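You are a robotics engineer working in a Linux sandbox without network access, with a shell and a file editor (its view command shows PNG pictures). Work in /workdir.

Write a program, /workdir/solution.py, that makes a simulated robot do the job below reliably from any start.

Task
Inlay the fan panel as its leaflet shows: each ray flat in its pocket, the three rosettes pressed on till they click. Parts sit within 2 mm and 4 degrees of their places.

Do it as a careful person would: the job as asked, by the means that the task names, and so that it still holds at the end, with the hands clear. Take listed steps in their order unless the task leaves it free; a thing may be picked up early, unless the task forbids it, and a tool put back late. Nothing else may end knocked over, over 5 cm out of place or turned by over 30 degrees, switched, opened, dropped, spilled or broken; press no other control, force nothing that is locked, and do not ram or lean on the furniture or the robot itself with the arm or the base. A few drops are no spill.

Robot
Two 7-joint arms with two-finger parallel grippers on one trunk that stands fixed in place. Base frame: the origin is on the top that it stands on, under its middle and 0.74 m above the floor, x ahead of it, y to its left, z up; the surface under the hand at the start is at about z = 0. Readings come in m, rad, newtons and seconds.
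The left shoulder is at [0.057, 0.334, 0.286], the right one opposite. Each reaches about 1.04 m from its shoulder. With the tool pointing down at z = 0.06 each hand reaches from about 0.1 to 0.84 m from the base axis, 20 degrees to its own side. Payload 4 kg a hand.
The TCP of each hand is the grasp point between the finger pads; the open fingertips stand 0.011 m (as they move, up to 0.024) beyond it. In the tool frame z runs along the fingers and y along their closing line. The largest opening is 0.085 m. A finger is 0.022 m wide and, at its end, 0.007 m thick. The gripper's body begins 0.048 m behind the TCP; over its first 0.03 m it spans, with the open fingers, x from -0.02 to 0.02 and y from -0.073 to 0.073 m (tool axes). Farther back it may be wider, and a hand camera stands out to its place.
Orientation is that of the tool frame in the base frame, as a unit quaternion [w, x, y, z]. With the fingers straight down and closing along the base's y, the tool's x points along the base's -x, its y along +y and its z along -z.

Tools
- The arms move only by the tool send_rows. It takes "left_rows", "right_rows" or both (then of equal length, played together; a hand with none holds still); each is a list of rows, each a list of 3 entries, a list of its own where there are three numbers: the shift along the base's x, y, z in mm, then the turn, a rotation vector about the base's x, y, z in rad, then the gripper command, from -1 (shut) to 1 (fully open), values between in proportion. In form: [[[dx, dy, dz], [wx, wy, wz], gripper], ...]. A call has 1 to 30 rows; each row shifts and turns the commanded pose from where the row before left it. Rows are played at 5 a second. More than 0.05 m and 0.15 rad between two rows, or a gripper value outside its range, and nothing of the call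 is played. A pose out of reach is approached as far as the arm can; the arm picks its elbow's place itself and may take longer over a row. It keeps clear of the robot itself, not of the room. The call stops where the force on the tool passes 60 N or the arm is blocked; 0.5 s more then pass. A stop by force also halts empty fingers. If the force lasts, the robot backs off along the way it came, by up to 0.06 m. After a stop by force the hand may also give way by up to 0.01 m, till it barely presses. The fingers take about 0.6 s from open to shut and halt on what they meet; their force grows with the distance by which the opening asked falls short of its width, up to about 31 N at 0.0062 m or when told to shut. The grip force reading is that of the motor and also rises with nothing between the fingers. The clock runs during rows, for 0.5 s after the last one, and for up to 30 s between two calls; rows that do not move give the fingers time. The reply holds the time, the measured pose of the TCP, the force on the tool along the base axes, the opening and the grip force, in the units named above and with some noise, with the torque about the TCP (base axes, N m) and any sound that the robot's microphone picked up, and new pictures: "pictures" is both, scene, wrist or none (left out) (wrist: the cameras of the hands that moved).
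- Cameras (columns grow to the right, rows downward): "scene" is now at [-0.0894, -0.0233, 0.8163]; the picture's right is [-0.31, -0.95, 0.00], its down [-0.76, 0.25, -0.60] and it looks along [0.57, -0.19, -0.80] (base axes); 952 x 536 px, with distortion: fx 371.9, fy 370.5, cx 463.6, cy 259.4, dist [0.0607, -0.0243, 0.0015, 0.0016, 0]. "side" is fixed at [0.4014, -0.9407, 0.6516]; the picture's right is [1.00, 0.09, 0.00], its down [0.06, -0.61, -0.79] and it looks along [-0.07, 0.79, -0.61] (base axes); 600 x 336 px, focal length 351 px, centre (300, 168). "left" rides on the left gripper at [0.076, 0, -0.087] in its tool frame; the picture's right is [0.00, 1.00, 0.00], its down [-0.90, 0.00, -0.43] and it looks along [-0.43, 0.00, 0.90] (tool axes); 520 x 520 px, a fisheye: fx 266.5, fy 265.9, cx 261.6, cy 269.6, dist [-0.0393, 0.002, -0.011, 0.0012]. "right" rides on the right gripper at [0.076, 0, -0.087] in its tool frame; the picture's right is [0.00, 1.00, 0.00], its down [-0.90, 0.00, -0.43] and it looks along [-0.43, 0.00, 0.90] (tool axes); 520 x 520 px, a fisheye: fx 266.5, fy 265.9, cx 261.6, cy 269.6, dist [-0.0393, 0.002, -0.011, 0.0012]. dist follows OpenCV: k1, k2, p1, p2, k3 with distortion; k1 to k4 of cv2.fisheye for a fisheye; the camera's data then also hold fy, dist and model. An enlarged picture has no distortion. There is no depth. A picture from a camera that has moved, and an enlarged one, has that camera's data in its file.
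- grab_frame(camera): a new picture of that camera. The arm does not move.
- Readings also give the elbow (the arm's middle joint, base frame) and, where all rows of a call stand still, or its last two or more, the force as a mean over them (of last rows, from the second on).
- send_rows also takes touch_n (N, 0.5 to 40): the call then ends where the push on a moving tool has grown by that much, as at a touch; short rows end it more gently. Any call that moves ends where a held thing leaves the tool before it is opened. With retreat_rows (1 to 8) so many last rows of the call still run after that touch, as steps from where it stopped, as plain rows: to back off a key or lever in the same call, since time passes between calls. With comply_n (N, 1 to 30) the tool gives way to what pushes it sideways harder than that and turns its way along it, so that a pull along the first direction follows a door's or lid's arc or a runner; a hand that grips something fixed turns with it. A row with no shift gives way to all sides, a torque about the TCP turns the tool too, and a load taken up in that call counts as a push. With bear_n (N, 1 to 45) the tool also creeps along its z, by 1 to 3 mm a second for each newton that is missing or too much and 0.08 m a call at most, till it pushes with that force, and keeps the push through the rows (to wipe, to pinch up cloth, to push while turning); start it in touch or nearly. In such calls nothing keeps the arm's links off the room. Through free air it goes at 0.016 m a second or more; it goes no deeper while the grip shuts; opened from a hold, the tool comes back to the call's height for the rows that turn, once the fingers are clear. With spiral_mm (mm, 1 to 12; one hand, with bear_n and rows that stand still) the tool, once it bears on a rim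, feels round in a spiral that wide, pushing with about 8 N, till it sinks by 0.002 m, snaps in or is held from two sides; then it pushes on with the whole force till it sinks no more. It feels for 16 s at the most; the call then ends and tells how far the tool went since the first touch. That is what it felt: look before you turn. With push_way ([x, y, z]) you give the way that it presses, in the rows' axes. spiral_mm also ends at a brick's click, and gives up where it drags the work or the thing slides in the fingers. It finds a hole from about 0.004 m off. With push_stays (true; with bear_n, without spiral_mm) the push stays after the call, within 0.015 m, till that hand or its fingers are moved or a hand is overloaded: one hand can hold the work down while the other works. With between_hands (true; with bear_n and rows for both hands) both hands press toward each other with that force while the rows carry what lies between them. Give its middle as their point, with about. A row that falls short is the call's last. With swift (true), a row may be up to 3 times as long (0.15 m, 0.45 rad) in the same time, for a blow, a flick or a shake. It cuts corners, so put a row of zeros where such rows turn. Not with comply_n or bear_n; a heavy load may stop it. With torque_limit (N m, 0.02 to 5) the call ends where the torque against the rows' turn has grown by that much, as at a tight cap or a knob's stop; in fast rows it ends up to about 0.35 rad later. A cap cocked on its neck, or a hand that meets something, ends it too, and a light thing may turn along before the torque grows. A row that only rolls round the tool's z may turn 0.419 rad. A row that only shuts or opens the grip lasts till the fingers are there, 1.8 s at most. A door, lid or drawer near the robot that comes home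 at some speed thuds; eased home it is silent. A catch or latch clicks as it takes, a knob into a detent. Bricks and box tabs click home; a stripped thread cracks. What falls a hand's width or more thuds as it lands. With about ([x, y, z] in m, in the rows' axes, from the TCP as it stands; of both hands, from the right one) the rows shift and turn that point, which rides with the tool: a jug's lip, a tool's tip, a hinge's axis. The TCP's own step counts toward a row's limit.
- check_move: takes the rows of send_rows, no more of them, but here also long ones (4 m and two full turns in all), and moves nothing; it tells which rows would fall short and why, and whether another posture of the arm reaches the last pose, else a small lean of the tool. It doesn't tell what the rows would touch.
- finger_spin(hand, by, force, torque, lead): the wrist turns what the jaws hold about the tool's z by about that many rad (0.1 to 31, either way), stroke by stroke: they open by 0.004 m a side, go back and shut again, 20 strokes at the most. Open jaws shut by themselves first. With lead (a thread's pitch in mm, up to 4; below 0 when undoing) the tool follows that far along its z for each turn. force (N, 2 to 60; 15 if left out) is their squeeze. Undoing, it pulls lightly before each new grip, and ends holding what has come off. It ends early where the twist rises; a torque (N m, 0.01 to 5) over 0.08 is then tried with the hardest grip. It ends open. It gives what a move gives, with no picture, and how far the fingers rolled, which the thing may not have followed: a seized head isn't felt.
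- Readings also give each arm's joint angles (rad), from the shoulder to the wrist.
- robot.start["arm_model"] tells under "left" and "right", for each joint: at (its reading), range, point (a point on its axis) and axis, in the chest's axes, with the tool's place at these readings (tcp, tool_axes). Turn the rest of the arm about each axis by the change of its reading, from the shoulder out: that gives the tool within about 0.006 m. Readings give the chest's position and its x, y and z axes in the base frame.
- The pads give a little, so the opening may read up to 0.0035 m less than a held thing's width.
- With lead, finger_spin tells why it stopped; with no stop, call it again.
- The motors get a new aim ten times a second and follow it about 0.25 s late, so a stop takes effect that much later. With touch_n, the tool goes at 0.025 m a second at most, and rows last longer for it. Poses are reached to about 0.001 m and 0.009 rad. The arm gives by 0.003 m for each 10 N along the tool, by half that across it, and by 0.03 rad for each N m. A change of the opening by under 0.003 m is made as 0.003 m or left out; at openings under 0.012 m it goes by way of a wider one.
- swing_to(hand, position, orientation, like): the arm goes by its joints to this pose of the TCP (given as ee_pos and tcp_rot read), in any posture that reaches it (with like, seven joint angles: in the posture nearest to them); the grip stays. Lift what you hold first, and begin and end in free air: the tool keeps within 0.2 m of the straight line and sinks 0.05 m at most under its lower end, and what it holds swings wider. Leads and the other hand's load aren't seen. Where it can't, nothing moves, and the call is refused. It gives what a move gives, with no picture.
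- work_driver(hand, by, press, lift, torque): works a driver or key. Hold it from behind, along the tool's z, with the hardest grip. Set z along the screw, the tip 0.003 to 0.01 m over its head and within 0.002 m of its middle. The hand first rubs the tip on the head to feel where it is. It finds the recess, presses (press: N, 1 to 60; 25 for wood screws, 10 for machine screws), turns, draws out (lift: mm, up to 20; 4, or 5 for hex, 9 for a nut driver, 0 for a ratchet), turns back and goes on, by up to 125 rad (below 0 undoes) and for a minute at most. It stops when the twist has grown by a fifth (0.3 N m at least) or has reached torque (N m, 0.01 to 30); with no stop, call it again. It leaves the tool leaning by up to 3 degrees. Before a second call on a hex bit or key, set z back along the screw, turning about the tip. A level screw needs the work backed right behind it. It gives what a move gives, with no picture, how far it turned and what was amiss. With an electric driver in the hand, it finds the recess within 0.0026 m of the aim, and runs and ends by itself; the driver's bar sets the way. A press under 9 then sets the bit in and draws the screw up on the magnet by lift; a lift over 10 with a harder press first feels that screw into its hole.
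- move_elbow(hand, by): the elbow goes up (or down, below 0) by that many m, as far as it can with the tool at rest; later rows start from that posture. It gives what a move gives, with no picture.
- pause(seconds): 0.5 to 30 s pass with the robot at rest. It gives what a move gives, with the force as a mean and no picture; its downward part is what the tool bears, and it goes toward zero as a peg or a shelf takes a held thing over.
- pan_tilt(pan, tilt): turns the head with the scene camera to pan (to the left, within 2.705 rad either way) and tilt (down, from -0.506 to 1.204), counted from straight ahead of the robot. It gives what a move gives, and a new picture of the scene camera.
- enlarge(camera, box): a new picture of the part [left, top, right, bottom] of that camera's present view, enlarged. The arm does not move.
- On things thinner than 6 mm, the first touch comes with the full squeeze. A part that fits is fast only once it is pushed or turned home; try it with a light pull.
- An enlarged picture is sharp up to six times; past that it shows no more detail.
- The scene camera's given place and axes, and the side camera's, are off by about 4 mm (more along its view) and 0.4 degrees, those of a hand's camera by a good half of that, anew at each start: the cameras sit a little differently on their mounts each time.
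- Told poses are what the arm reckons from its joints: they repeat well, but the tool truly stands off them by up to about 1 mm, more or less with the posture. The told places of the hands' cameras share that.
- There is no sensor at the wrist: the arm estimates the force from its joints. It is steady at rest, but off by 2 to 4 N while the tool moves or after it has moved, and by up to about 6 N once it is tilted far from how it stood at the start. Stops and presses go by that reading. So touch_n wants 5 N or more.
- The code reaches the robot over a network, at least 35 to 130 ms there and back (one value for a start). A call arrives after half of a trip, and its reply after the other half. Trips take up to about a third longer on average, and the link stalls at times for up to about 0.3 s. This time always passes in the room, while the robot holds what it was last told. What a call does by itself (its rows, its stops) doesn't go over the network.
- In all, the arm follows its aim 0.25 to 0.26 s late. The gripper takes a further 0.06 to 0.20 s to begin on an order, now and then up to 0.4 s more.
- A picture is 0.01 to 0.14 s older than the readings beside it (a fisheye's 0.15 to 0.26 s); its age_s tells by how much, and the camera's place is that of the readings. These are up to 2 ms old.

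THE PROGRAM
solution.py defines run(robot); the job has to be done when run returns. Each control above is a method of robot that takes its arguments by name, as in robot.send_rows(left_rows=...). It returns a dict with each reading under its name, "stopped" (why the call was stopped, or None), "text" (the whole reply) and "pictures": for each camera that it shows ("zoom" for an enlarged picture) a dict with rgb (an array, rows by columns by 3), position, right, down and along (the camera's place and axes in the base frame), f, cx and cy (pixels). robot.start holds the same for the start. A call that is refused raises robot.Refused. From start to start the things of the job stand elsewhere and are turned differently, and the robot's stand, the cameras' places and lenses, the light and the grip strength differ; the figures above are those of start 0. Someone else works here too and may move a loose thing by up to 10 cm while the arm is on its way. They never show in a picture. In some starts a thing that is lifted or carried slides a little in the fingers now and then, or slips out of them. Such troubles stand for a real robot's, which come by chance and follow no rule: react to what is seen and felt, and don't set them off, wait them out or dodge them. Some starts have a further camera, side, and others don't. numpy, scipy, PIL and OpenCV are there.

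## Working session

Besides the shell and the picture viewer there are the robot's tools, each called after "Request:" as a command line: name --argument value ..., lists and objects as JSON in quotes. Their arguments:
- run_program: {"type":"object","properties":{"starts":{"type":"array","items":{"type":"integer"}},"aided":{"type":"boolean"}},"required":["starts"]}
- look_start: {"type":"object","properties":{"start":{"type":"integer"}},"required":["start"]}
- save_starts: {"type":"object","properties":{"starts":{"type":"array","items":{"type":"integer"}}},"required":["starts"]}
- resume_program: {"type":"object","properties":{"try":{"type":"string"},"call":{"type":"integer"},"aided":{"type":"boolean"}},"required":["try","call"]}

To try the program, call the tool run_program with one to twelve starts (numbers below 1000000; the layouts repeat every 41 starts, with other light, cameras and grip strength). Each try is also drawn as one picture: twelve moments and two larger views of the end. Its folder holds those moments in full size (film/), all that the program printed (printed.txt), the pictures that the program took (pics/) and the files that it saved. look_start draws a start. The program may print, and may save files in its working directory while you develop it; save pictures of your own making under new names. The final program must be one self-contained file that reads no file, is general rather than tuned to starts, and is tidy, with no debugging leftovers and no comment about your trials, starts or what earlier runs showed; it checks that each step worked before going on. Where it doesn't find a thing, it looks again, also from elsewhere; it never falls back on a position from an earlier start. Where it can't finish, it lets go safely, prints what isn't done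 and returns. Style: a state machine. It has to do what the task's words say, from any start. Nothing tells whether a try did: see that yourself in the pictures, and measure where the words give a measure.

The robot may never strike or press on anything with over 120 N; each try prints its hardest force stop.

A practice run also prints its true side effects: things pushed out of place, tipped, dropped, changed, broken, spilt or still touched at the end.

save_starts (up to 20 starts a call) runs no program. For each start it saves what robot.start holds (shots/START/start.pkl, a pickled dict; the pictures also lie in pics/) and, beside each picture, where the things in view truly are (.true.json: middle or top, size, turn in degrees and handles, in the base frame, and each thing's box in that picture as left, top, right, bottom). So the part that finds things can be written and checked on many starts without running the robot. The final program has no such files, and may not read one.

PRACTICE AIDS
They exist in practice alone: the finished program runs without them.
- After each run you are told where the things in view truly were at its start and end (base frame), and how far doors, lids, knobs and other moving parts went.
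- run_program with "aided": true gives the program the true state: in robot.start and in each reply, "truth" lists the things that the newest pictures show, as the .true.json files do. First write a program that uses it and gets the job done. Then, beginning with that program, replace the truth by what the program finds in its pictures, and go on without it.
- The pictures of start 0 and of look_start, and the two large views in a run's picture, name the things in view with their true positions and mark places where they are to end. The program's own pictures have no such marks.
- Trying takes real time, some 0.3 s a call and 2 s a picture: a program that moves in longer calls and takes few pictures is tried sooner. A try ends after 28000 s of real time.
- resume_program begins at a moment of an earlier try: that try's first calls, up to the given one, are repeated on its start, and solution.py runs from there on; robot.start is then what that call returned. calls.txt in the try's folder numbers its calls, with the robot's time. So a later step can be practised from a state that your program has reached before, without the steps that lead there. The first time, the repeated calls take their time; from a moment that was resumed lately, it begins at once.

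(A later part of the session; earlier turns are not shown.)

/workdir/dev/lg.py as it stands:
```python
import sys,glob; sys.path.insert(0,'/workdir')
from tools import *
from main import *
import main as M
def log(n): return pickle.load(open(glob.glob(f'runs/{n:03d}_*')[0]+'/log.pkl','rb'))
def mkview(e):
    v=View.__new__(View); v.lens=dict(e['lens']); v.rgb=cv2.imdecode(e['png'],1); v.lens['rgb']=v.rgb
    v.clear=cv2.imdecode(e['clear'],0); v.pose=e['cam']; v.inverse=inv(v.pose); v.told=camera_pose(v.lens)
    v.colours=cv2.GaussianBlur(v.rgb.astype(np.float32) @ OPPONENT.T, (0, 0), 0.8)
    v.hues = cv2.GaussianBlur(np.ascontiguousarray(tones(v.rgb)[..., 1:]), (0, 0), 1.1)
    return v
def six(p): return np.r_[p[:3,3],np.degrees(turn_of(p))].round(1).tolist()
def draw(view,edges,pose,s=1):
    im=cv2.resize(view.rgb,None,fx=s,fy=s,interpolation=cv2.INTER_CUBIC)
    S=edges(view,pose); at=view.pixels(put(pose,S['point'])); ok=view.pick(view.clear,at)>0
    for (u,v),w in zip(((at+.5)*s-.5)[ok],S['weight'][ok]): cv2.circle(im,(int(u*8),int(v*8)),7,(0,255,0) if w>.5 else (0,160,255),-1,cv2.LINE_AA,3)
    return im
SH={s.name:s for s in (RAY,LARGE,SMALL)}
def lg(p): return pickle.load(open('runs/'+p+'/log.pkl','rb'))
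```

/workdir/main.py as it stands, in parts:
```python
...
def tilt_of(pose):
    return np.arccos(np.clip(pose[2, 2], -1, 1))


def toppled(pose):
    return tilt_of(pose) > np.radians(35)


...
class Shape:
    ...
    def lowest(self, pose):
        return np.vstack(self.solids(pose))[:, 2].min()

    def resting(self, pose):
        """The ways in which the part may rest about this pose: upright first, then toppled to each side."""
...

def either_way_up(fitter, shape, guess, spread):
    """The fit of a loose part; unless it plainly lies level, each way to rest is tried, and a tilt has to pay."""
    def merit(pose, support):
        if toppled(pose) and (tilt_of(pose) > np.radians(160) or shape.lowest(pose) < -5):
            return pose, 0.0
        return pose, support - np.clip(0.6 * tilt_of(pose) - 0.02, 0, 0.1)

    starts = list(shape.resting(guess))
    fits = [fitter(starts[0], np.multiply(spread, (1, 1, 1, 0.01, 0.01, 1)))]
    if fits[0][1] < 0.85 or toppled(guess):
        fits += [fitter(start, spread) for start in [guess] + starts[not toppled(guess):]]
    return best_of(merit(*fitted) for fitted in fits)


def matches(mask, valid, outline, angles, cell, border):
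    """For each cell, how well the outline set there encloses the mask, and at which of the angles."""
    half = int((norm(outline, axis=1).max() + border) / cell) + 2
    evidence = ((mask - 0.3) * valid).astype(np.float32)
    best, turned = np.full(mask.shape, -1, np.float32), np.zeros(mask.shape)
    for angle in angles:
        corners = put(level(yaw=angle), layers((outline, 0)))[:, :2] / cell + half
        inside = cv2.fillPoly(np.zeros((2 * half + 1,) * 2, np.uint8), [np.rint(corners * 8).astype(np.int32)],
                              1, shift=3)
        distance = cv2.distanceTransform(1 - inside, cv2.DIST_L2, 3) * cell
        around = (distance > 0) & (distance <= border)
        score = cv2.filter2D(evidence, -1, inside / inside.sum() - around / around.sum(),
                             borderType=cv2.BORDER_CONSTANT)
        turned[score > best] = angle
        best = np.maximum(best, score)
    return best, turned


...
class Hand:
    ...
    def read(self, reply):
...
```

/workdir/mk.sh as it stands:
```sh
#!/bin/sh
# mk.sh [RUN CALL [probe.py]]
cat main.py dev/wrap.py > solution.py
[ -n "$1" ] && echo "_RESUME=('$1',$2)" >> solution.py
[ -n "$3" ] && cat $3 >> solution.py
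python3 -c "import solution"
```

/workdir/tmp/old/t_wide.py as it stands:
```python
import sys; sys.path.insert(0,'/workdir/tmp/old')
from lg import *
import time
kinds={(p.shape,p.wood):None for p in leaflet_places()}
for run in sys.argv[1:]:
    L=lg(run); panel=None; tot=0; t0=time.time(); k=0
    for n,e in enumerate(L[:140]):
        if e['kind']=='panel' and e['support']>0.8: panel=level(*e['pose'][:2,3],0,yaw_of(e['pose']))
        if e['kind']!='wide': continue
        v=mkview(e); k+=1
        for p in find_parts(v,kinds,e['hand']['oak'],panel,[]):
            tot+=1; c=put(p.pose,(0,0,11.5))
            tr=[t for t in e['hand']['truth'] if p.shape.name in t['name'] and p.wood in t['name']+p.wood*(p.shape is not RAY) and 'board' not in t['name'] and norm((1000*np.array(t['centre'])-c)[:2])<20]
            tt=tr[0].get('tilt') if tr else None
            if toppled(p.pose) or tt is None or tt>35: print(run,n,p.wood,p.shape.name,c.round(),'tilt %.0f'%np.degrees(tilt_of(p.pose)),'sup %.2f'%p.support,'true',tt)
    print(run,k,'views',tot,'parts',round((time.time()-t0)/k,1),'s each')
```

View /workdir/v.png

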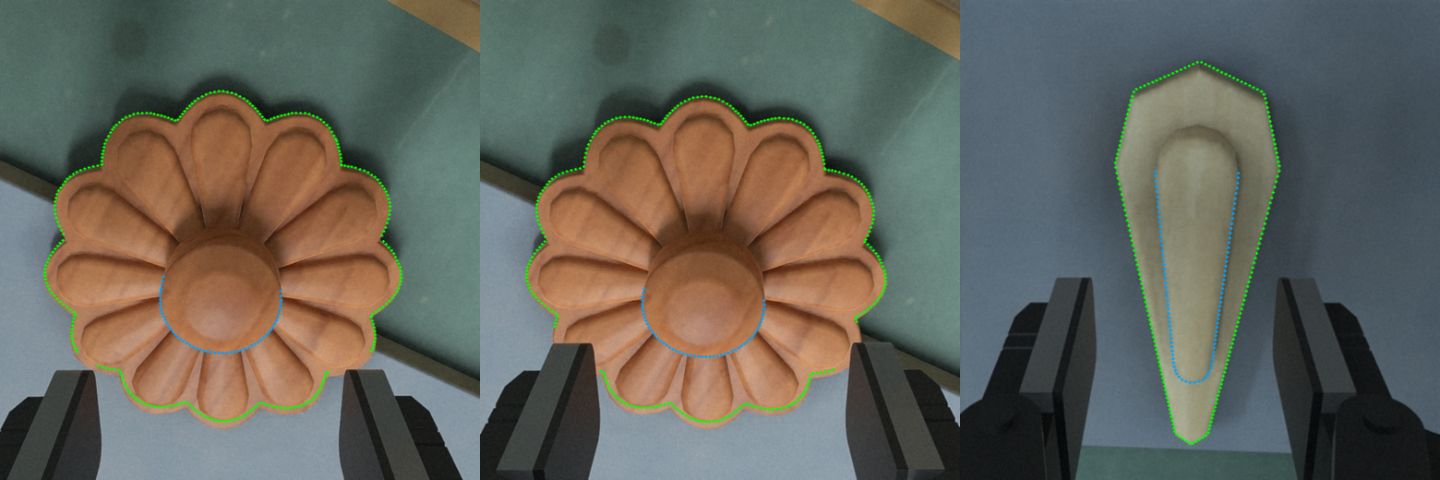

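```bash
cd /workdir && python3 - <<'EOF'
s=open('main.py').read()
i=s.index('def either_way_up'); j=s.index('def matches')
s=s[:i]+'''def either_way_up(fitter, shape, guess, spread):
    """The fit of a loose part; unless it plainly lies level, each way to rest is tried, and a tilt has to pay."""
    def merit(fitted):
        pose, support = fitted
        if toppled(pose) and (tilt_of(pose) > np.radians(160) or shape.lowest(pose) < -5):
            return -1.0
        return support - np.clip(0.6 * tilt_of(pose) - 0.02, 0, 0.1)

    upright, *tumbled = shape.resting(guess)
    fits = [fitter(upright, np.multiply(spread, (1, 1, 1, 0.01, 0.01, 1)))]
    if fits[0][1] < 0.85 or toppled(guess):
        fits += [fitter(start, spread) for start in [guess] + [upright] * int(toppled(guess)) + tumbled]
    pose, support = max(fits, key=merit)
    return pose, support - 0.1 * toppled(pose)


'''+s[j:]
open('main.py','w').write(s)
EOF
cat dev/t_wide.py; ./mk.sh
```

```text
import sys; sys.path.insert(0,'/workdir/dev')
from lg import *
import time
kinds={(p.shape,p.wood):None for p in leaflet_places()}
for run in sys.argv[1:]:
    L=lg(run); panel=None; tot=0; t0=time.time(); k=0
    for n,e in enumerate(L[:140]):
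        if e['kind']=='panel' and e['support']>0.8: panel=level(*e['pose'][:2,3],0,yaw_of(e['pose']))
        if e['kind']!='wide': continue
        v=mkview(e); k+=1
        for p in find_parts(v,kinds,e['hand']['oak'],panel,[]):
            tot+=1; c=put(p.pose,(0,0,11.5))
            tr=[t for t in e['hand']['truth'] if p.shape.name in t['name'] and p.wood in t['name']+p.wood*(p.shape is not RAY) and 'board' not in t['name'] and norm((1000*np.array(t['centre'])-c)[:2])<20]
            tt=tr[0].get('tilt') if tr else None
            if toppled(p.pose) or tt is None or tt>35: print(run,n,p.wood,p.shape.name,c.round(),'tilt %.0f'%np.degrees(tilt_of(p.pose)),'sup %.2f'%p.support,'true',tt)
    print(run,k,'views',tot,'parts',round((time.time()-t0)/k,1),'s each')
```

Request:
run_program --starts '[16,14,19,21,22,23]' --aided true

```text
start 16: the program ran to its end; ended at 491 s after 347 calls; force stops 0; side effects: none; picture: runs/040_start16/film.png
truly, at the start (base frame, m): fan panel middle [0.308, -0.146, 0.021], turned -90.0 degrees; walnut ray middle [0.355, 0.14, 0.021], turned -90.0 degrees; lime ray middle [0.212, -0.407, 0.021], turned 46.0 degrees; cherry ray middle [0.235, 0.14, 0.021], turned -90.0 degrees; lime ray middle [0.415, 0.14, 0.021], turned 90.0 degrees; walnut ray middle [0.385, -0.433, 0.021], turned 90.0 degrees; lime ray middle [0.516, -0.493, 0.021], turned 178.0 degrees; cherry ray middle [0.315, -0.433, 0.021], turned -90.0 degrees; lime ray middle [0.295, 0.14, 0.021], turned 90.0 degrees; walnut ray middle [0.475, 0.14, 0.021], turned -90.0 degrees; large rosette middle [0.247, -0.611, 0.02], turned 170.0 degrees; small rosette middle [0.255, 0.26, 0.02], turned -90.0 degrees; small rosette middle [0.345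, 0.26, 0.02], turned -90.0 degrees; ray board middle [0.355, 0.185, 0.005], turned -90.0 degrees; fan panel leaflet middle [0.632, -0.134, 0.133], turned -90.0 degrees; rosette board middle [0.355, -0.485, 0.005], turned -90.0 degrees
truly, at the end (base frame, m): fan panel middle [0.308, -0.146, 0.021], turned -90.0 degrees; walnut ray middle [0.346, -0.146, 0.032], turned 0.0 degrees; lime ray middle [0.34, -0.111, 0.032], turned 20.0 degrees; cherry ray middle [0.323, -0.082, 0.032], turned 40.0 degrees; lime ray middle [0.34, -0.18, 0.032], turned -20.0 degrees; walnut ray middle [0.264, -0.048, 0.032], turned 80.0 degrees; lime ray middle [0.297, -0.232, 0.032], turned -60.0 degrees; cherry ray middle [0.323, -0.21, 0.032], turned -40.0 degrees; lime ray middle [0.296, -0.059, 0.032], turned 60.0 degrees; walnut ray middle [0.264, -0.243, 0.032], turned -80.0 degrees; large rosette middle [0.246, -0.146, 0.043], turned -180.0 degrees; small rosette middle [0.219, -0.304, 0.039], turned -45.0 degrees; small rosette middle [0.219, 0.012, 0.039], turned -90.0 degrees; rosette board middle [0.355, -0.485, 0.005], turned -90.0 degrees; orange t-shirt middle [0.291, 0.427, 0.043], its own corners (two of the hem, then the upper outer ends) [[0.3, 0.333, 0.004], [0.274, 0.437, 0.002], [0.419, 0.347, 0.011], [0.225, 0.362, 0.001]], the middle of its top edge [0.324, 0.537, 0.004], 12% lying open; duster middle [0.557, 0.392, 0.018], its own corners [[0.616, 0.449, 0.003], [0.659, 0.372, 0.007], [0.42, 0.34, 0.001], [0.587, 0.465, 0.009]], 31% lying open
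The fan panel is inlaid.

start 14: the program ran to its end; ended at 472 s after 339 calls; force stops 0; side effects: none; picture: runs/040_start14/film.png
truly, at the start (base frame, m): fan panel middle [0.311, -0.09, 0.021], turned -89.0 degrees; walnut ray middle [0.355, 0.19, 0.021], turned -90.0 degrees; lime ray middle [0.245, -0.383, 0.021], turned 90.0 degrees; cherry ray middle [0.235, 0.19, 0.021], turned -90.0 degrees; lime ray middle [0.415, 0.19, 0.021], turned 90.0 degrees; walnut ray middle [0.415, -0.34, 0.021], turned -4.0 degrees; lime ray middle [0.499, -0.466, 0.021], turned 135.0 degrees; cherry ray middle [0.315, -0.383, 0.021], turned -90.0 degrees; lime ray middle [0.295, 0.19, 0.021], turned 90.0 degrees; walnut ray middle [0.51, 0.226, 0.021], turned -110.0 degrees; large rosette middle [0.25, -0.531, 0.02], turned 56.0 degrees; small rosette middle [0.255, 0.31, 0.02], turned -90.0 degrees; small rosette middle [0.366, 0.293, 0.02], turned -25.0 degrees; ray board middle [0.355, 0.235, 0.005], turned -90.0 degrees; fan panel leaflet middle [0.629, -0.104, 0.133], turned -89.0 degrees; duster middle [0.557, 0.442, 0.018], its own corners [[0.616, 0.499, 0.003], [0.659, 0.422, 0.007], [0.42, 0.39, 0.001], [0.587, 0.515, 0.009]], 31% lying open
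truly, at the end (base frame, m): fan panel middle [0.312, -0.09, 0.021], turned -89.0 degrees; walnut ray middle [0.27, -0.189, 0.032], turned -79.0 degrees; lime ray middle [0.345, -0.124, 0.032], turned -19.0 degrees; cherry ray middle [0.326, -0.026, 0.032], turned 41.0 degrees; lime ray middle [0.343, -0.056, 0.032], turned 21.0 degrees; walnut ray middle [0.35, -0.089, 0.032], turned 1.0 degrees; lime ray middle [0.302, -0.176, 0.032], turned -59.0 degrees; cherry ray middle [0.328, -0.154, 0.032], turned -39.0 degrees; lime ray middle [0.299, -0.004, 0.032], turned 61.0 degrees; walnut ray middle [0.266, 0.007, 0.032], turned 81.0 degrees; large rosette middle [0.25, -0.092, 0.043], turned 62.0 degrees; small rosette middle [0.226, -0.25, 0.039], turned -44.0 degrees; small rosette middle [0.22, 0.066, 0.039], turned 1.0 degrees; orange t-shirt middle [0.291, 0.477, 0.043], its own corners (two of the hem, then the upper outer ends) [[0.3, 0.383, 0.004], [0.274, 0.487, 0.002], [0.419, 0.397, 0.011], [0.225, 0.412, 0.001]], the middle of its top edge [0.324, 0.587, 0.004], 12% lying open; rosette board middle [0.355, -0.435, 0.005], turned -90.0 degrees; duster middle [0.557, 0.442, 0.018], its own corners [[0.616, 0.499, 0.003], [0.659, 0.422, 0.007], [0.42, 0.39, 0.001], [0.587, 0.515, 0.009]], 31% lying open
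The fan panel is inlaid.

start 19: the program ran to its end; ended at 493 s after 348 calls; force stops 0; side effects: none; picture: runs/040_start19/film.png
truly, at the start (base frame, m): fan panel middle [0.33, -0.096, 0.021], turned -91.0 degrees; walnut ray middle [0.355, 0.19, 0.021], turned -90.0 degrees; lime ray middle [0.245, -0.383, 0.021], turned 90.0 degrees; cherry ray middle [0.235, 0.19, 0.021], turned -90.0 degrees; lime ray middle [0.415, 0.19, 0.021], turned 90.0 degrees; walnut ray middle [0.405, -0.521, 0.021], turned -159.0 degrees; lime ray middle [0.56, -0.377, 0.016], turned -145.0 degrees; cherry ray middle [0.315, -0.383, 0.021], turned -90.0 degrees; lime ray middle [0.295, 0.19, 0.021], turned 90.0 degrees; walnut ray middle [0.475, 0.19, 0.021], turned -90.0 degrees; large rosette middle [0.196, -0.547, 0.02], turned 70.0 degrees; small rosette middle [0.255, 0.31, 0.02], turned -90.0 degrees; small rosette middle [0.34, 0.292, 0.02], turned 15.0 degrees; fan panel leaflet middle [0.62, -0.1, 0.133], turned -90.0 degrees; ray board middle [0.355, 0.235, 0.005], turned -90.0 degrees; duster middle [0.557, 0.442, 0.018], its own corners [[0.616, 0.499, 0.003], [0.659, 0.422, 0.007], [0.42, 0.39, 0.001], [0.588, 0.515, 0.009]], 31% lying open
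truly, at the end (base frame, m): fan panel middle [0.331, -0.096, 0.021], turned -91.0 degrees; walnut ray middle [0.288, 0.003, 0.032], turned 79.0 degrees; lime ray middle [0.364, -0.063, 0.032], turned 19.0 degrees; cherry ray middle [0.347, -0.033, 0.032], turned 39.0 degrees; lime ray middle [0.321, -0.01, 0.032], turned 59.0 degrees; walnut ray middle [0.285, -0.194, 0.032], turned -81.0 degrees; lime ray middle [0.317, -0.182, 0.032], turned -61.0 degrees; cherry ray middle [0.344, -0.16, 0.032], turned -41.0 degrees; lime ray middle [0.362, -0.131, 0.032], turned -21.0 degrees; walnut ray middle [0.369, -0.097, 0.032], turned -1.0 degrees; large rosette middle [0.269, -0.095, 0.043], turned 29.0 degrees; small rosette middle [0.239, -0.252, 0.039], turned -46.0 degrees; small rosette middle [0.245, 0.063, 0.039], turned -1.0 degrees; orange t-shirt middle [0.291, 0.477, 0.043], its own corners (two of the hem, then the upper outer ends) [[0.3, 0.383, 0.004], [0.274, 0.487, 0.002], [0.419, 0.397, 0.011], [0.225, 0.412, 0.001]], the middle of its top edge [0.324, 0.587, 0.004], 12% lying open; rosette board middle [0.355, -0.435, 0.005], turned -90.0 degrees; duster middle [0.557, 0.442, 0.018], its own corners [[0.616, 0.499, 0.003], [0.659, 0.422, 0.007], [0.42, 0.39, 0.001], [0.588, 0.515, 0.009]], 31% lying open
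The fan panel is inlaid.

start 21: the program ran to its end; ended at 463 s after 343 calls; force stops 0; side effects: none; picture: runs/040_start21/film.png
truly, at the start (base frame, m): fan panel middle [0.305, -0.098, 0.021], turned -90.0 degrees; walnut ray middle [0.355, 0.19, 0.021], turned -90.0 degrees; lime ray middle [0.245, -0.383, 0.021], turned 90.0 degrees; cherry ray middle [0.235, 0.19, 0.021], turned -90.0 degrees; lime ray middle [0.415, 0.19, 0.021], turned 90.0 degrees; walnut ray middle [0.385, -0.383, 0.021], turned 90.0 degrees; lime ray middle [0.487, -0.471, 0.021], turned -134.0 degrees; cherry ray middle [0.315, -0.383, 0.021], turned -90.0 degrees; lime ray middle [0.295, 0.19, 0.021], turned 90.0 degrees; walnut ray middle [0.503, 0.227, 0.021], turned -64.0 degrees; large rosette middle [0.256, -0.546, 0.02], turned -79.0 degrees; small rosette middle [0.261, 0.295, 0.02], turned 115.0 degrees; small rosette middle [0.412, 0.314, 0.02], turned -178.0 degrees; fan panel leaflet middle [0.631, -0.089, 0.133], turned -91.0 degrees; ray board middle [0.355, 0.235, 0.005], turned -90.0 degrees; duster middle [0.557, 0.442, 0.018], its own corners [[0.616, 0.499, 0.003], [0.659, 0.422, 0.007], [0.42, 0.39, 0.001], [0.588, 0.515, 0.009]], 31% lying open
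truly, at the end (base frame, m): fan panel middle [0.305, -0.098, 0.021], turned -90.0 degrees; walnut ray middle [0.343, -0.098, 0.032], turned 0.0 degrees; lime ray middle [0.337, -0.132, 0.032], turned -20.0 degrees; cherry ray middle [0.32, -0.034, 0.032], turned 40.0 degrees; lime ray middle [0.338, -0.064, 0.032], turned 20.0 degrees; walnut ray middle [0.261, -0.196, 0.032], turned -80.0 degrees; lime ray middle [0.293, -0.184, 0.032], turned -60.0 degrees; cherry ray middle [0.32, -0.162, 0.032], turned -40.0 degrees; lime ray middle [0.294, -0.011, 0.032], turned 60.0 degrees; walnut ray middle [0.261, 0.001, 0.032], turned 80.0 degrees; large rosette middle [0.244, -0.098, 0.043], turned -90.0 degrees; small rosette middle [0.217, -0.256, 0.039], turned 135.0 degrees; small rosette middle [0.217, 0.06, 0.039], turned -180.0 degrees; orange t-shirt middle [0.291, 0.477, 0.043], its own corners (two of the hem, then the upper outer ends) [[0.3, 0.383, 0.004], [0.274, 0.487, 0.002], [0.419, 0.397, 0.011], [0.225, 0.412, 0.001]], the middle of its top edge [0.324, 0.587, 0.004], 12% lying open; rosette board middle [0.355, -0.435, 0.005], turned -90.0 degrees; duster middle [0.557, 0.442, 0.018], its own corners [[0.616, 0.499, 0.003], [0.659, 0.422, 0.007], [0.42, 0.39, 0.001], [0.588, 0.515, 0.009]], 31% lying open
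The fan panel is inlaid.

start 22: the program ran to its end; ended at 487 s after 349 calls; force stops 0; side effects: none; picture: runs/040_start22/film.png
truly, at the start (base frame, m): fan panel middle [0.327, -0.04, 0.021], turned -91.0 degrees; walnut ray middle [0.355, 0.24, 0.021], turned -90.0 degrees; lime ray middle [0.245, -0.333, 0.021], turned 90.0 degrees; cherry ray middle [0.235, 0.24, 0.021], turned -90.0 degrees; lime ray middle [0.415, 0.24, 0.021], turned 90.0 degrees; walnut ray middle [0.445, -0.314, 0.021], turned 53.0 degrees; lime ray middle [0.481, -0.455, 0.021], turned 170.0 degrees; cherry ray middle [0.315, -0.333, 0.021], turned -90.0 degrees; lime ray middle [0.295, 0.24, 0.021], turned 90.0 degrees; walnut ray middle [0.528, 0.245, 0.019], turned 178.0 degrees; large rosette middle [0.332, -0.496, 0.02], turned 100.0 degrees; small rosette middle [0.255, 0.36, 0.02], turned -90.0 degrees; small rosette middle [0.345, 0.36, 0.02], turned -90.0 degrees; fan panel leaflet middle [0.62, -0.05, 0.133], turned -90.0 degrees; ray board middle [0.355, 0.285, 0.005], turned -90.0 degrees; rosette board middle [0.355, -0.385, 0.005], turned -90.0 degrees
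truly, at the end (base frame, m): fan panel middle [0.327, -0.04, 0.021], turned -91.0 degrees; walnut ray middle [0.365, -0.04, 0.032], turned -1.0 degrees; lime ray middle [0.359, -0.074, 0.032], turned -20.0 degrees; cherry ray middle [0.343, 0.024, 0.032], turned 39.0 degrees; lime ray middle [0.317, 0.047, 0.032], turned 59.0 degrees; walnut ray middle [0.281, -0.137, 0.032], turned -81.0 degrees; lime ray middle [0.314, -0.126, 0.032], turned -61.0 degrees; cherry ray middle [0.341, -0.104, 0.032], turned -41.0 degrees; lime ray middle [0.36, -0.006, 0.032], turned 19.0 degrees; walnut ray middle [0.284, 0.059, 0.032], turned 79.0 degrees; large rosette middle [0.265, -0.039, 0.043], turned 89.0 degrees; small rosette middle [0.236, -0.196, 0.039], turned -91.0 degrees; small rosette middle [0.241, 0.12, 0.039], turned -91.0 degrees; orange t-shirt middle [0.291, 0.527, 0.043], its own corners (two of the hem, then the upper outer ends) [[0.3, 0.433, 0.004], [0.274, 0.537, 0.002], [0.419, 0.447, 0.011], [0.225, 0.462, 0.001]], the middle of its top edge [0.324, 0.637, 0.004], 12% lying open; duster middle [0.557, 0.492, 0.018], its own corners [[0.616, 0.549, 0.003], [0.659, 0.472, 0.007], [0.42, 0.44, 0.001], [0.588, 0.565, 0.009]], 31% lying open; rosette board middle [0.355, -0.385, 0.005], turned -90.0 degrees
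The fan panel is inlaid.

start 23: the program ran to its end; ended at 524 s after 351 calls; force stops 0; side effects: none; picture: runs/040_start23/film.png
truly, at the start (base frame, m): fan panel middle [0.292, 0.003, 0.021], turned 5.0 degrees; walnut ray middle [0.355, 0.24, 0.021], turned -90.0 degrees; lime ray middle [0.225, -0.313, 0.021], turned 66.0 degrees; cherry ray middle [0.235, 0.24, 0.021], turned -90.0 degrees; lime ray middle [0.415, 0.24, 0.021], turned 90.0 degrees; walnut ray middle [0.429, -0.359, 0.021], turned 80.0 degrees; lime ray middle [0.521, -0.381, 0.017], turned -92.0 degrees; cherry ray middle [0.315, -0.333, 0.021], turned -90.0 degrees; lime ray middle [0.295, 0.24, 0.021], turned 90.0 degrees; walnut ray middle [0.475, 0.24, 0.021], turned -90.0 degrees; large rosette middle [0.364, -0.494, 0.02], turned 101.0 degrees; small rosette middle [0.401, 0.347, 0.02], turned -98.0 degrees; small rosette middle [0.331, 0.352, 0.02], turned -102.0 degrees; fan panel leaflet middle [0.627, -0.058, 0.133], turned -91.0 degrees; ray board middle [0.355, 0.285, 0.005], turned -90.0 degrees; orange t-shirt middle [0.291, 0.527, 0.043], its own corners (two of the hem, then the upper outer ends) [[0.3, 0.433, 0.004], [0.274, 0.537, 0.002], [0.419, 0.447, 0.011], [0.225, 0.462, 0.001]], the middle of its top edge [0.324, 0.637, 0.004], 12% lying open
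truly, at the end (base frame, m): fan panel middle [0.292, 0.003, 0.021], turned 5.0 degrees; walnut ray middle [0.394, -0.033, 0.032], turned 15.0 degrees; lime ray middle [0.379, -0.002, 0.032], turned 35.0 degrees; cherry ray middle [0.227, 0.012, 0.032], turned 135.0 degrees; lime ray middle [0.256, 0.032, 0.032], turned 115.0 degrees; walnut ray middle [0.289, 0.041, 0.032], turned 95.0 degrees; lime ray middle [0.207, -0.016, 0.032], turned 155.0 degrees; cherry ray middle [0.355, 0.023, 0.032], turned 55.0 degrees; lime ray middle [0.324, 0.038, 0.032], turned 75.0 degrees; walnut ray middle [0.198, -0.049, 0.032], turned 175.0 degrees; large rosette middle [0.297, -0.058, 0.043], turned 95.0 degrees; small rosette middle [0.457, -0.072, 0.039], turned -130.0 degrees; small rosette middle [0.142, -0.098, 0.039], turned -85.0 degrees; orange t-shirt middle [0.291, 0.527, 0.043], its own corners (two of the hem, then the upper outer ends) [[0.3, 0.433, 0.004], [0.274, 0.537, 0.002], [0.419, 0.447, 0.011], [0.225, 0.462, 0.001]], the middle of its top edge [0.324, 0.637, 0.004], 12% lying open; duster middle [0.557, 0.492, 0.018], its own corners [[0.616, 0.549, 0.003], [0.659, 0.472, 0.007], [0.42, 0.44, 0.001], [0.588, 0.565, 0.009]], 31% lying open; rosette board middle [0.355, -0.385, 0.005], turned -90.0 degrees
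The fan panel is inlaid.
```

```bash
cd /workdir; python3 dev/anom2.py 040; cat dev/anom2.py; ls runs/040_start16 | grep -v fit_ ; cat runs/040_start16/printed.txt | head
```

```text
040_start14 survey 1 approach 12 spiral 0 reach 0 drop 0 snap 26,22,18
040_start16 survey 1 approach 14 spiral 0 reach 0 drop 0 snap 26,22,18 look_around@83 look_around@319
040_start19 survey 1 approach 12 spiral 1 reach 0 drop 0 snap 26,22,22
040_start21 survey 1 approach 12 spiral 0 reach 0 drop 0 snap 22,22,22
040_start22 survey 1 approach 12 spiral 0 reach 0 drop 0 snap 26,22,18
040_start23 survey 1 approach 13 spiral 0 reach 0 drop 0 snap 26,22,26 look_around@133
import sys,re,glob
# states off the plain path, with counts
for r in sorted(sum((glob.glob(f'/workdir/runs/{a}*') for a in sys.argv[1:]),[])):
    t=open(r+'/dev.txt').read(); st=re.findall(r'^\[\d+ c(\d+)\] (\w+)',t,re.M)
    odd=[f'{n}@{c}' for c,n in st if n in('look_around','retry','lost','refind_panel','true_up','put_back','tip','turn_over')]
    print(r.split('/')[-1],'survey',sum(n=='survey' for c,n in st),'approach',sum(n=='approach' for c,n in st),'spiral',t.count("'spiral_mm'"),'reach',t.count('out of reach'),'drop',t.count('left the tool'),'snap',','.join(re.findall(r"'bear_n': (\d+).*snap",t)),*odd,*re.findall(r'^(?:Stopping|Not done|Traceback).*',t,re.M))
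calls.txt
dev.txt
film
film.png
log.pkl
pics
printed.txt
snaps.pkl
solution.py
The fan panel is inlaid.
```

View /workdir/runs/040_start23/film.png

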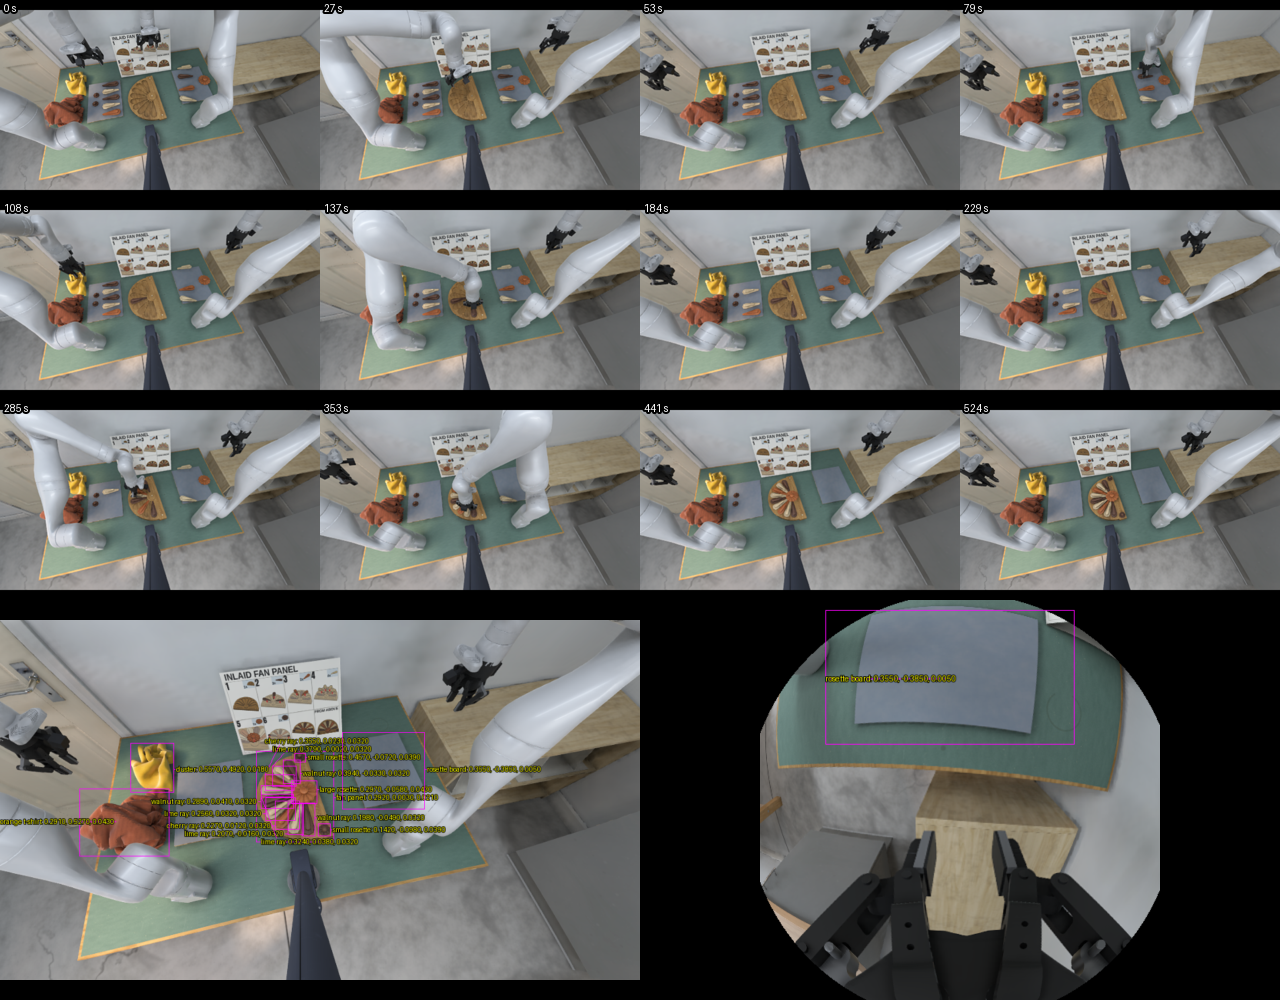

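```bash
cd /workdir && for r in 040_start16 040_start23; do grep -B14 -A8 "look_around" runs/$r/dev.txt | cut -c1-210; echo ======; done
```

```text
[113 c73] press_flat 
      move True [ 0.4  0.3 -0.4] [0.3 0.1 0.3] 
    send r {'touch_n': 6} -> stopped in row 5 (right hand): the force on the tool changed by as much as was asked; the commanded pose now l [264.3 -47.3  67. ] F [-0.2  0.3  3.3] {}
      move False [ 0.2 -0.3  5.1] [0.1 0.1 0.2] ('to', array([264., -47.,  62.]), [1.103, 0.504, 0.218, 2.162, -0.225, 0.496, -2.464])
      move True [-0.1  0.5 -0.1] [ 0.1  0.1 -0.3] 
[117 c76] tick_off 
[117 c76] choose 
[125 c79] approach left walnut ray in pocket 1 cost 18 from [474. 141.   7.] lean 0
        truth-est [-0.7 -2.4  3.9] yaw -90.0 tilt 0
    #25 ray sup 0.96 moved [-1.4, 2.1, -1.5, -0.1, -0.0, 0.1] at [475.7 142.4   5.6] yaw -90.0 tilt 0.1 w 37.6
    #26 ray sup 0.32 moved [0.5, -2.0, 2.9, -0.0, 0.0, 1.6] at [473.7 141.9   8.5] yaw -88.4 tilt 0.0 w 37.6
    #27 ray sup 0.36 moved [-0.1, -3.6, 6.1, -9.2, 2.9, 3.2] at [472.1 142.5  11.8] yaw -87.0 tilt 9.7 w 37.6
    #28 ray sup 0.35 moved [-2.5, 0.4, 1.9, -2.5, 8.1, 0.7] at [479.4 144.9  27.3] yaw -84.7 tilt 132.9 w 37.6
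    #29 ray sup 0.47 moved [0.6, 7.0, 7.8, -9.1, -7.6, 1.4] at [470.7 141.8  17.9] yaw -86.2 tilt 144.3 w 37.6
[130 c83] look_around 
    #30 parts [('wr', 463, 195, 0.96), ('lr', 295, 140, 0.89), ('lr', 413, 143, 0.88), ('cr', 233, 141, 0.92), ('ws', 253, 262, 0.94), ('ws', 343, 262, 0.9)]
[136 c85] choose 
[136 c86] approach left walnut ray in pocket 1 cost 18 from [463. 195.   8.] lean 0
        truth-est [ 1.2 -0.9  1.9] yaw -88.0 tilt 0
    #31 ray sup 0.92 moved [-0.4, -0.1, -0.6, 0.0, -0.0, -0.0] at [462.8 195.9   7.6] yaw -87.7 tilt 0.0 w 38.4
        truth-est [ 1.1 -1.   2. ] yaw -88.0 tilt 0
    #32 ray sup 0.92 moved [-0.1, 0.1, -0.1, -0.1, 0.0, 0.0] at [462.9 196.    7.5] yaw -87.7 tilt 0.1 w 38.4
      tone walnut [-0.68  0.   -0.32]
--
    #104 small rosette sup 0.86 moved [-0.3, 0.7, -0.6, 0.2, 0.2, -0.2] at [219.2  12.9  26.4] yaw -0.1 tilt 0.3 w 26.0
[432 c314] tick_off 
[432 c314] choose 
[439 c317] approach right right small rosette cost 24 from [471. 100.  11.] lean 12
    #105 small rosette sup 0.00 moved [-0.5, -0.2, -0.0, -0.0, 0.0, 0.8] at [469.9 101.    7.1] yaw 2.9 tilt 0.0 w 36.7
    #106 small rosette sup 0.00 moved [0.1, 0.3, -0.0, 0.7, -0.1, 0.2] at [471.  100.3  10.5] yaw 2.3 tilt 9.0 w 36.7
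    #107 small rosette sup 0.00 moved [0.0, -0.0, -0.0, 0.0, 0.0, -0.0] at [470.2 107.2  26.6] yaw 2.1 tilt 128.0 w 36.7
    #108 small rosette sup 0.00 moved [0.0, 0.0, 0.0, 0.0, 0.0, -0.0] at [466.  105.3  26.6] yaw 78.7 tilt 128.0 w 36.7
    #109 small rosette sup 0.00 moved [0.0, 0.0, 0.0, -0.0, 0.0, -0.0] at [464.4 100.9  26.6] yaw -177.9 tilt 128.0 w 36.7
    #110 small rosette sup 0.00 moved [0.0, 0.0, 0.0, 0.0, 0.0, 0.0] at [466.3  96.7  26.6] yaw -74.5 tilt 128.0 w 36.7
    #111 small rosette sup 0.00 moved [0.0, 0.0, 0.0, -0.0, -0.0, -0.0] at [470.6  95.1  26.6] yaw 2.1 tilt 128.0 w 36.7
    #112 small rosette sup 0.00 moved [0.0, 0.0, 0.0, -0.0, -0.0, -0.0] at [474.8  97.   26.6] yaw 78.7 tilt 128.0 w 36.7
    #113 small rosette sup 0.00 moved [0.0, 0.0, 0.0, -0.0, -0.0, 0.0] at [476.4 101.4  26.6] yaw -177.9 tilt 128.0 w 36.7
    #114 small rosette sup 0.00 moved [-0.0, 0.0, 0.0, -0.0, -0.0, 0.0] at [474.5 105.6  26.6] yaw -74.5 tilt 128.0 w 36.7
[445 c319] look_around 
    #115 parts []
[455 c321] choose 
[455 c322] approach right right small rosette cost 24 from [253. 261.   5.] lean 20
        truth-est [-1.8 -0.7 -0.2] yaw -90.0 tilt 0
    #116 small rosette sup 1.00 moved [3.6, -0.1, 3.9, 0.0, 0.1, -0.5] at [256.8 260.7   8.7] yaw -0.1 tilt 0.1 w 37.2
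      tone walnut [-0.73  0.04 -0.29]
[459 c325] grasp 
    send r {'touch_n': 8} -> None [256.7 252.8  44.4] F [-2.9  0.4  2.6] {}
======
[208 c125] press_flat 
      move True [-0.  -0.3  0.1] [0.1 0.1 0.1] 
    send r {'touch_n': 6} -> stopped in row 6 (right hand): the force on the tool changed by as much as was asked; the commanded pose now l [354.1  24.   66.9] F [-2.   0.1  0.3] {}
      move False [-0.4  0.6  4.7] [-0.1  0.1  0.1] ('to', array([355.,  23.,  62.]), [0.319, 0.897, -0.932, 1.756, 0.866, 0.963, -0.649])
      move True [ 0.2 -0.3 -0.1] [0.2 0.1 0.1] 
[212 c128] tick_off 
[212 c128] choose 
[212 c129] approach right cherry ray in pocket 7 cost 16 from [235. 240.   7.] lean 10
        truth-est [-0.4  0.1  0.5] yaw -90.0 tilt 0
    #51 ray sup 0.99 moved [-0.3, 0.3, 2.2, -0.0, -0.0, -0.2] at [235.3 239.9   9. ] yaw -89.8 tilt 0.0 w 38.0
    #52 ray sup 0.08 moved [-0.0, -0.0, -0.0, -0.2, -0.0, 0.0] at [235.3 240.    9. ] yaw -89.8 tilt 0.2 w 38.0
    #53 ray sup 0.09 moved [-0.3, 0.3, -0.9, 11.5, -4.7, 1.2] at [235.7 240.3   8.1] yaw -89.1 tilt 12.4 w 38.0
    #54 ray sup 0.28 moved [4.8, 6.9, -10.8, 31.5, -8.8, -2.1] at [243.2 235.1  44.4] yaw -92.1 tilt 164.7 w 38.0
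    #55 ray sup 0.11 moved [0.7, 0.3, 0.6, -1.2, 0.5, 0.0] at [230.2 239.3  31.2] yaw -90.2 tilt 137.2 w 38.0
[216 c133] look_around 
    #56 parts [('lr', 295, 240, 0.96), ('lr', 418, 240, 0.85), ('cr', 249, 268, 0.99), ('ws', 332, 353, 0.97), ('ws', 403, 348, 0.91)]
[222 c135] choose 
[234 c138] approach left cherry ray in pocket 7 cost 20 from [249. 268.   8.] lean 15
        truth-est [-0.6  0.8  0.7] yaw -87.0 tilt 0
    #57 ray sup 0.99 moved [1.6, 0.9, 0.4, -0.0, -0.0, 0.0] at [249.6 266.2   8.8] yaw -87.1 tilt 0.0 w 38.0
        truth-est [-0.4  0.9  1.2] yaw -87.0 tilt 0
    #58 ray sup 0.99 moved [0.0, -0.2, -0.5, 0.1, -0.2, 0.1] at [249.4 266.1   8.3] yaw -87.1 tilt 0.2 w 38.0
      tone cherry [-0.12  0.26  0.  ]
======
```

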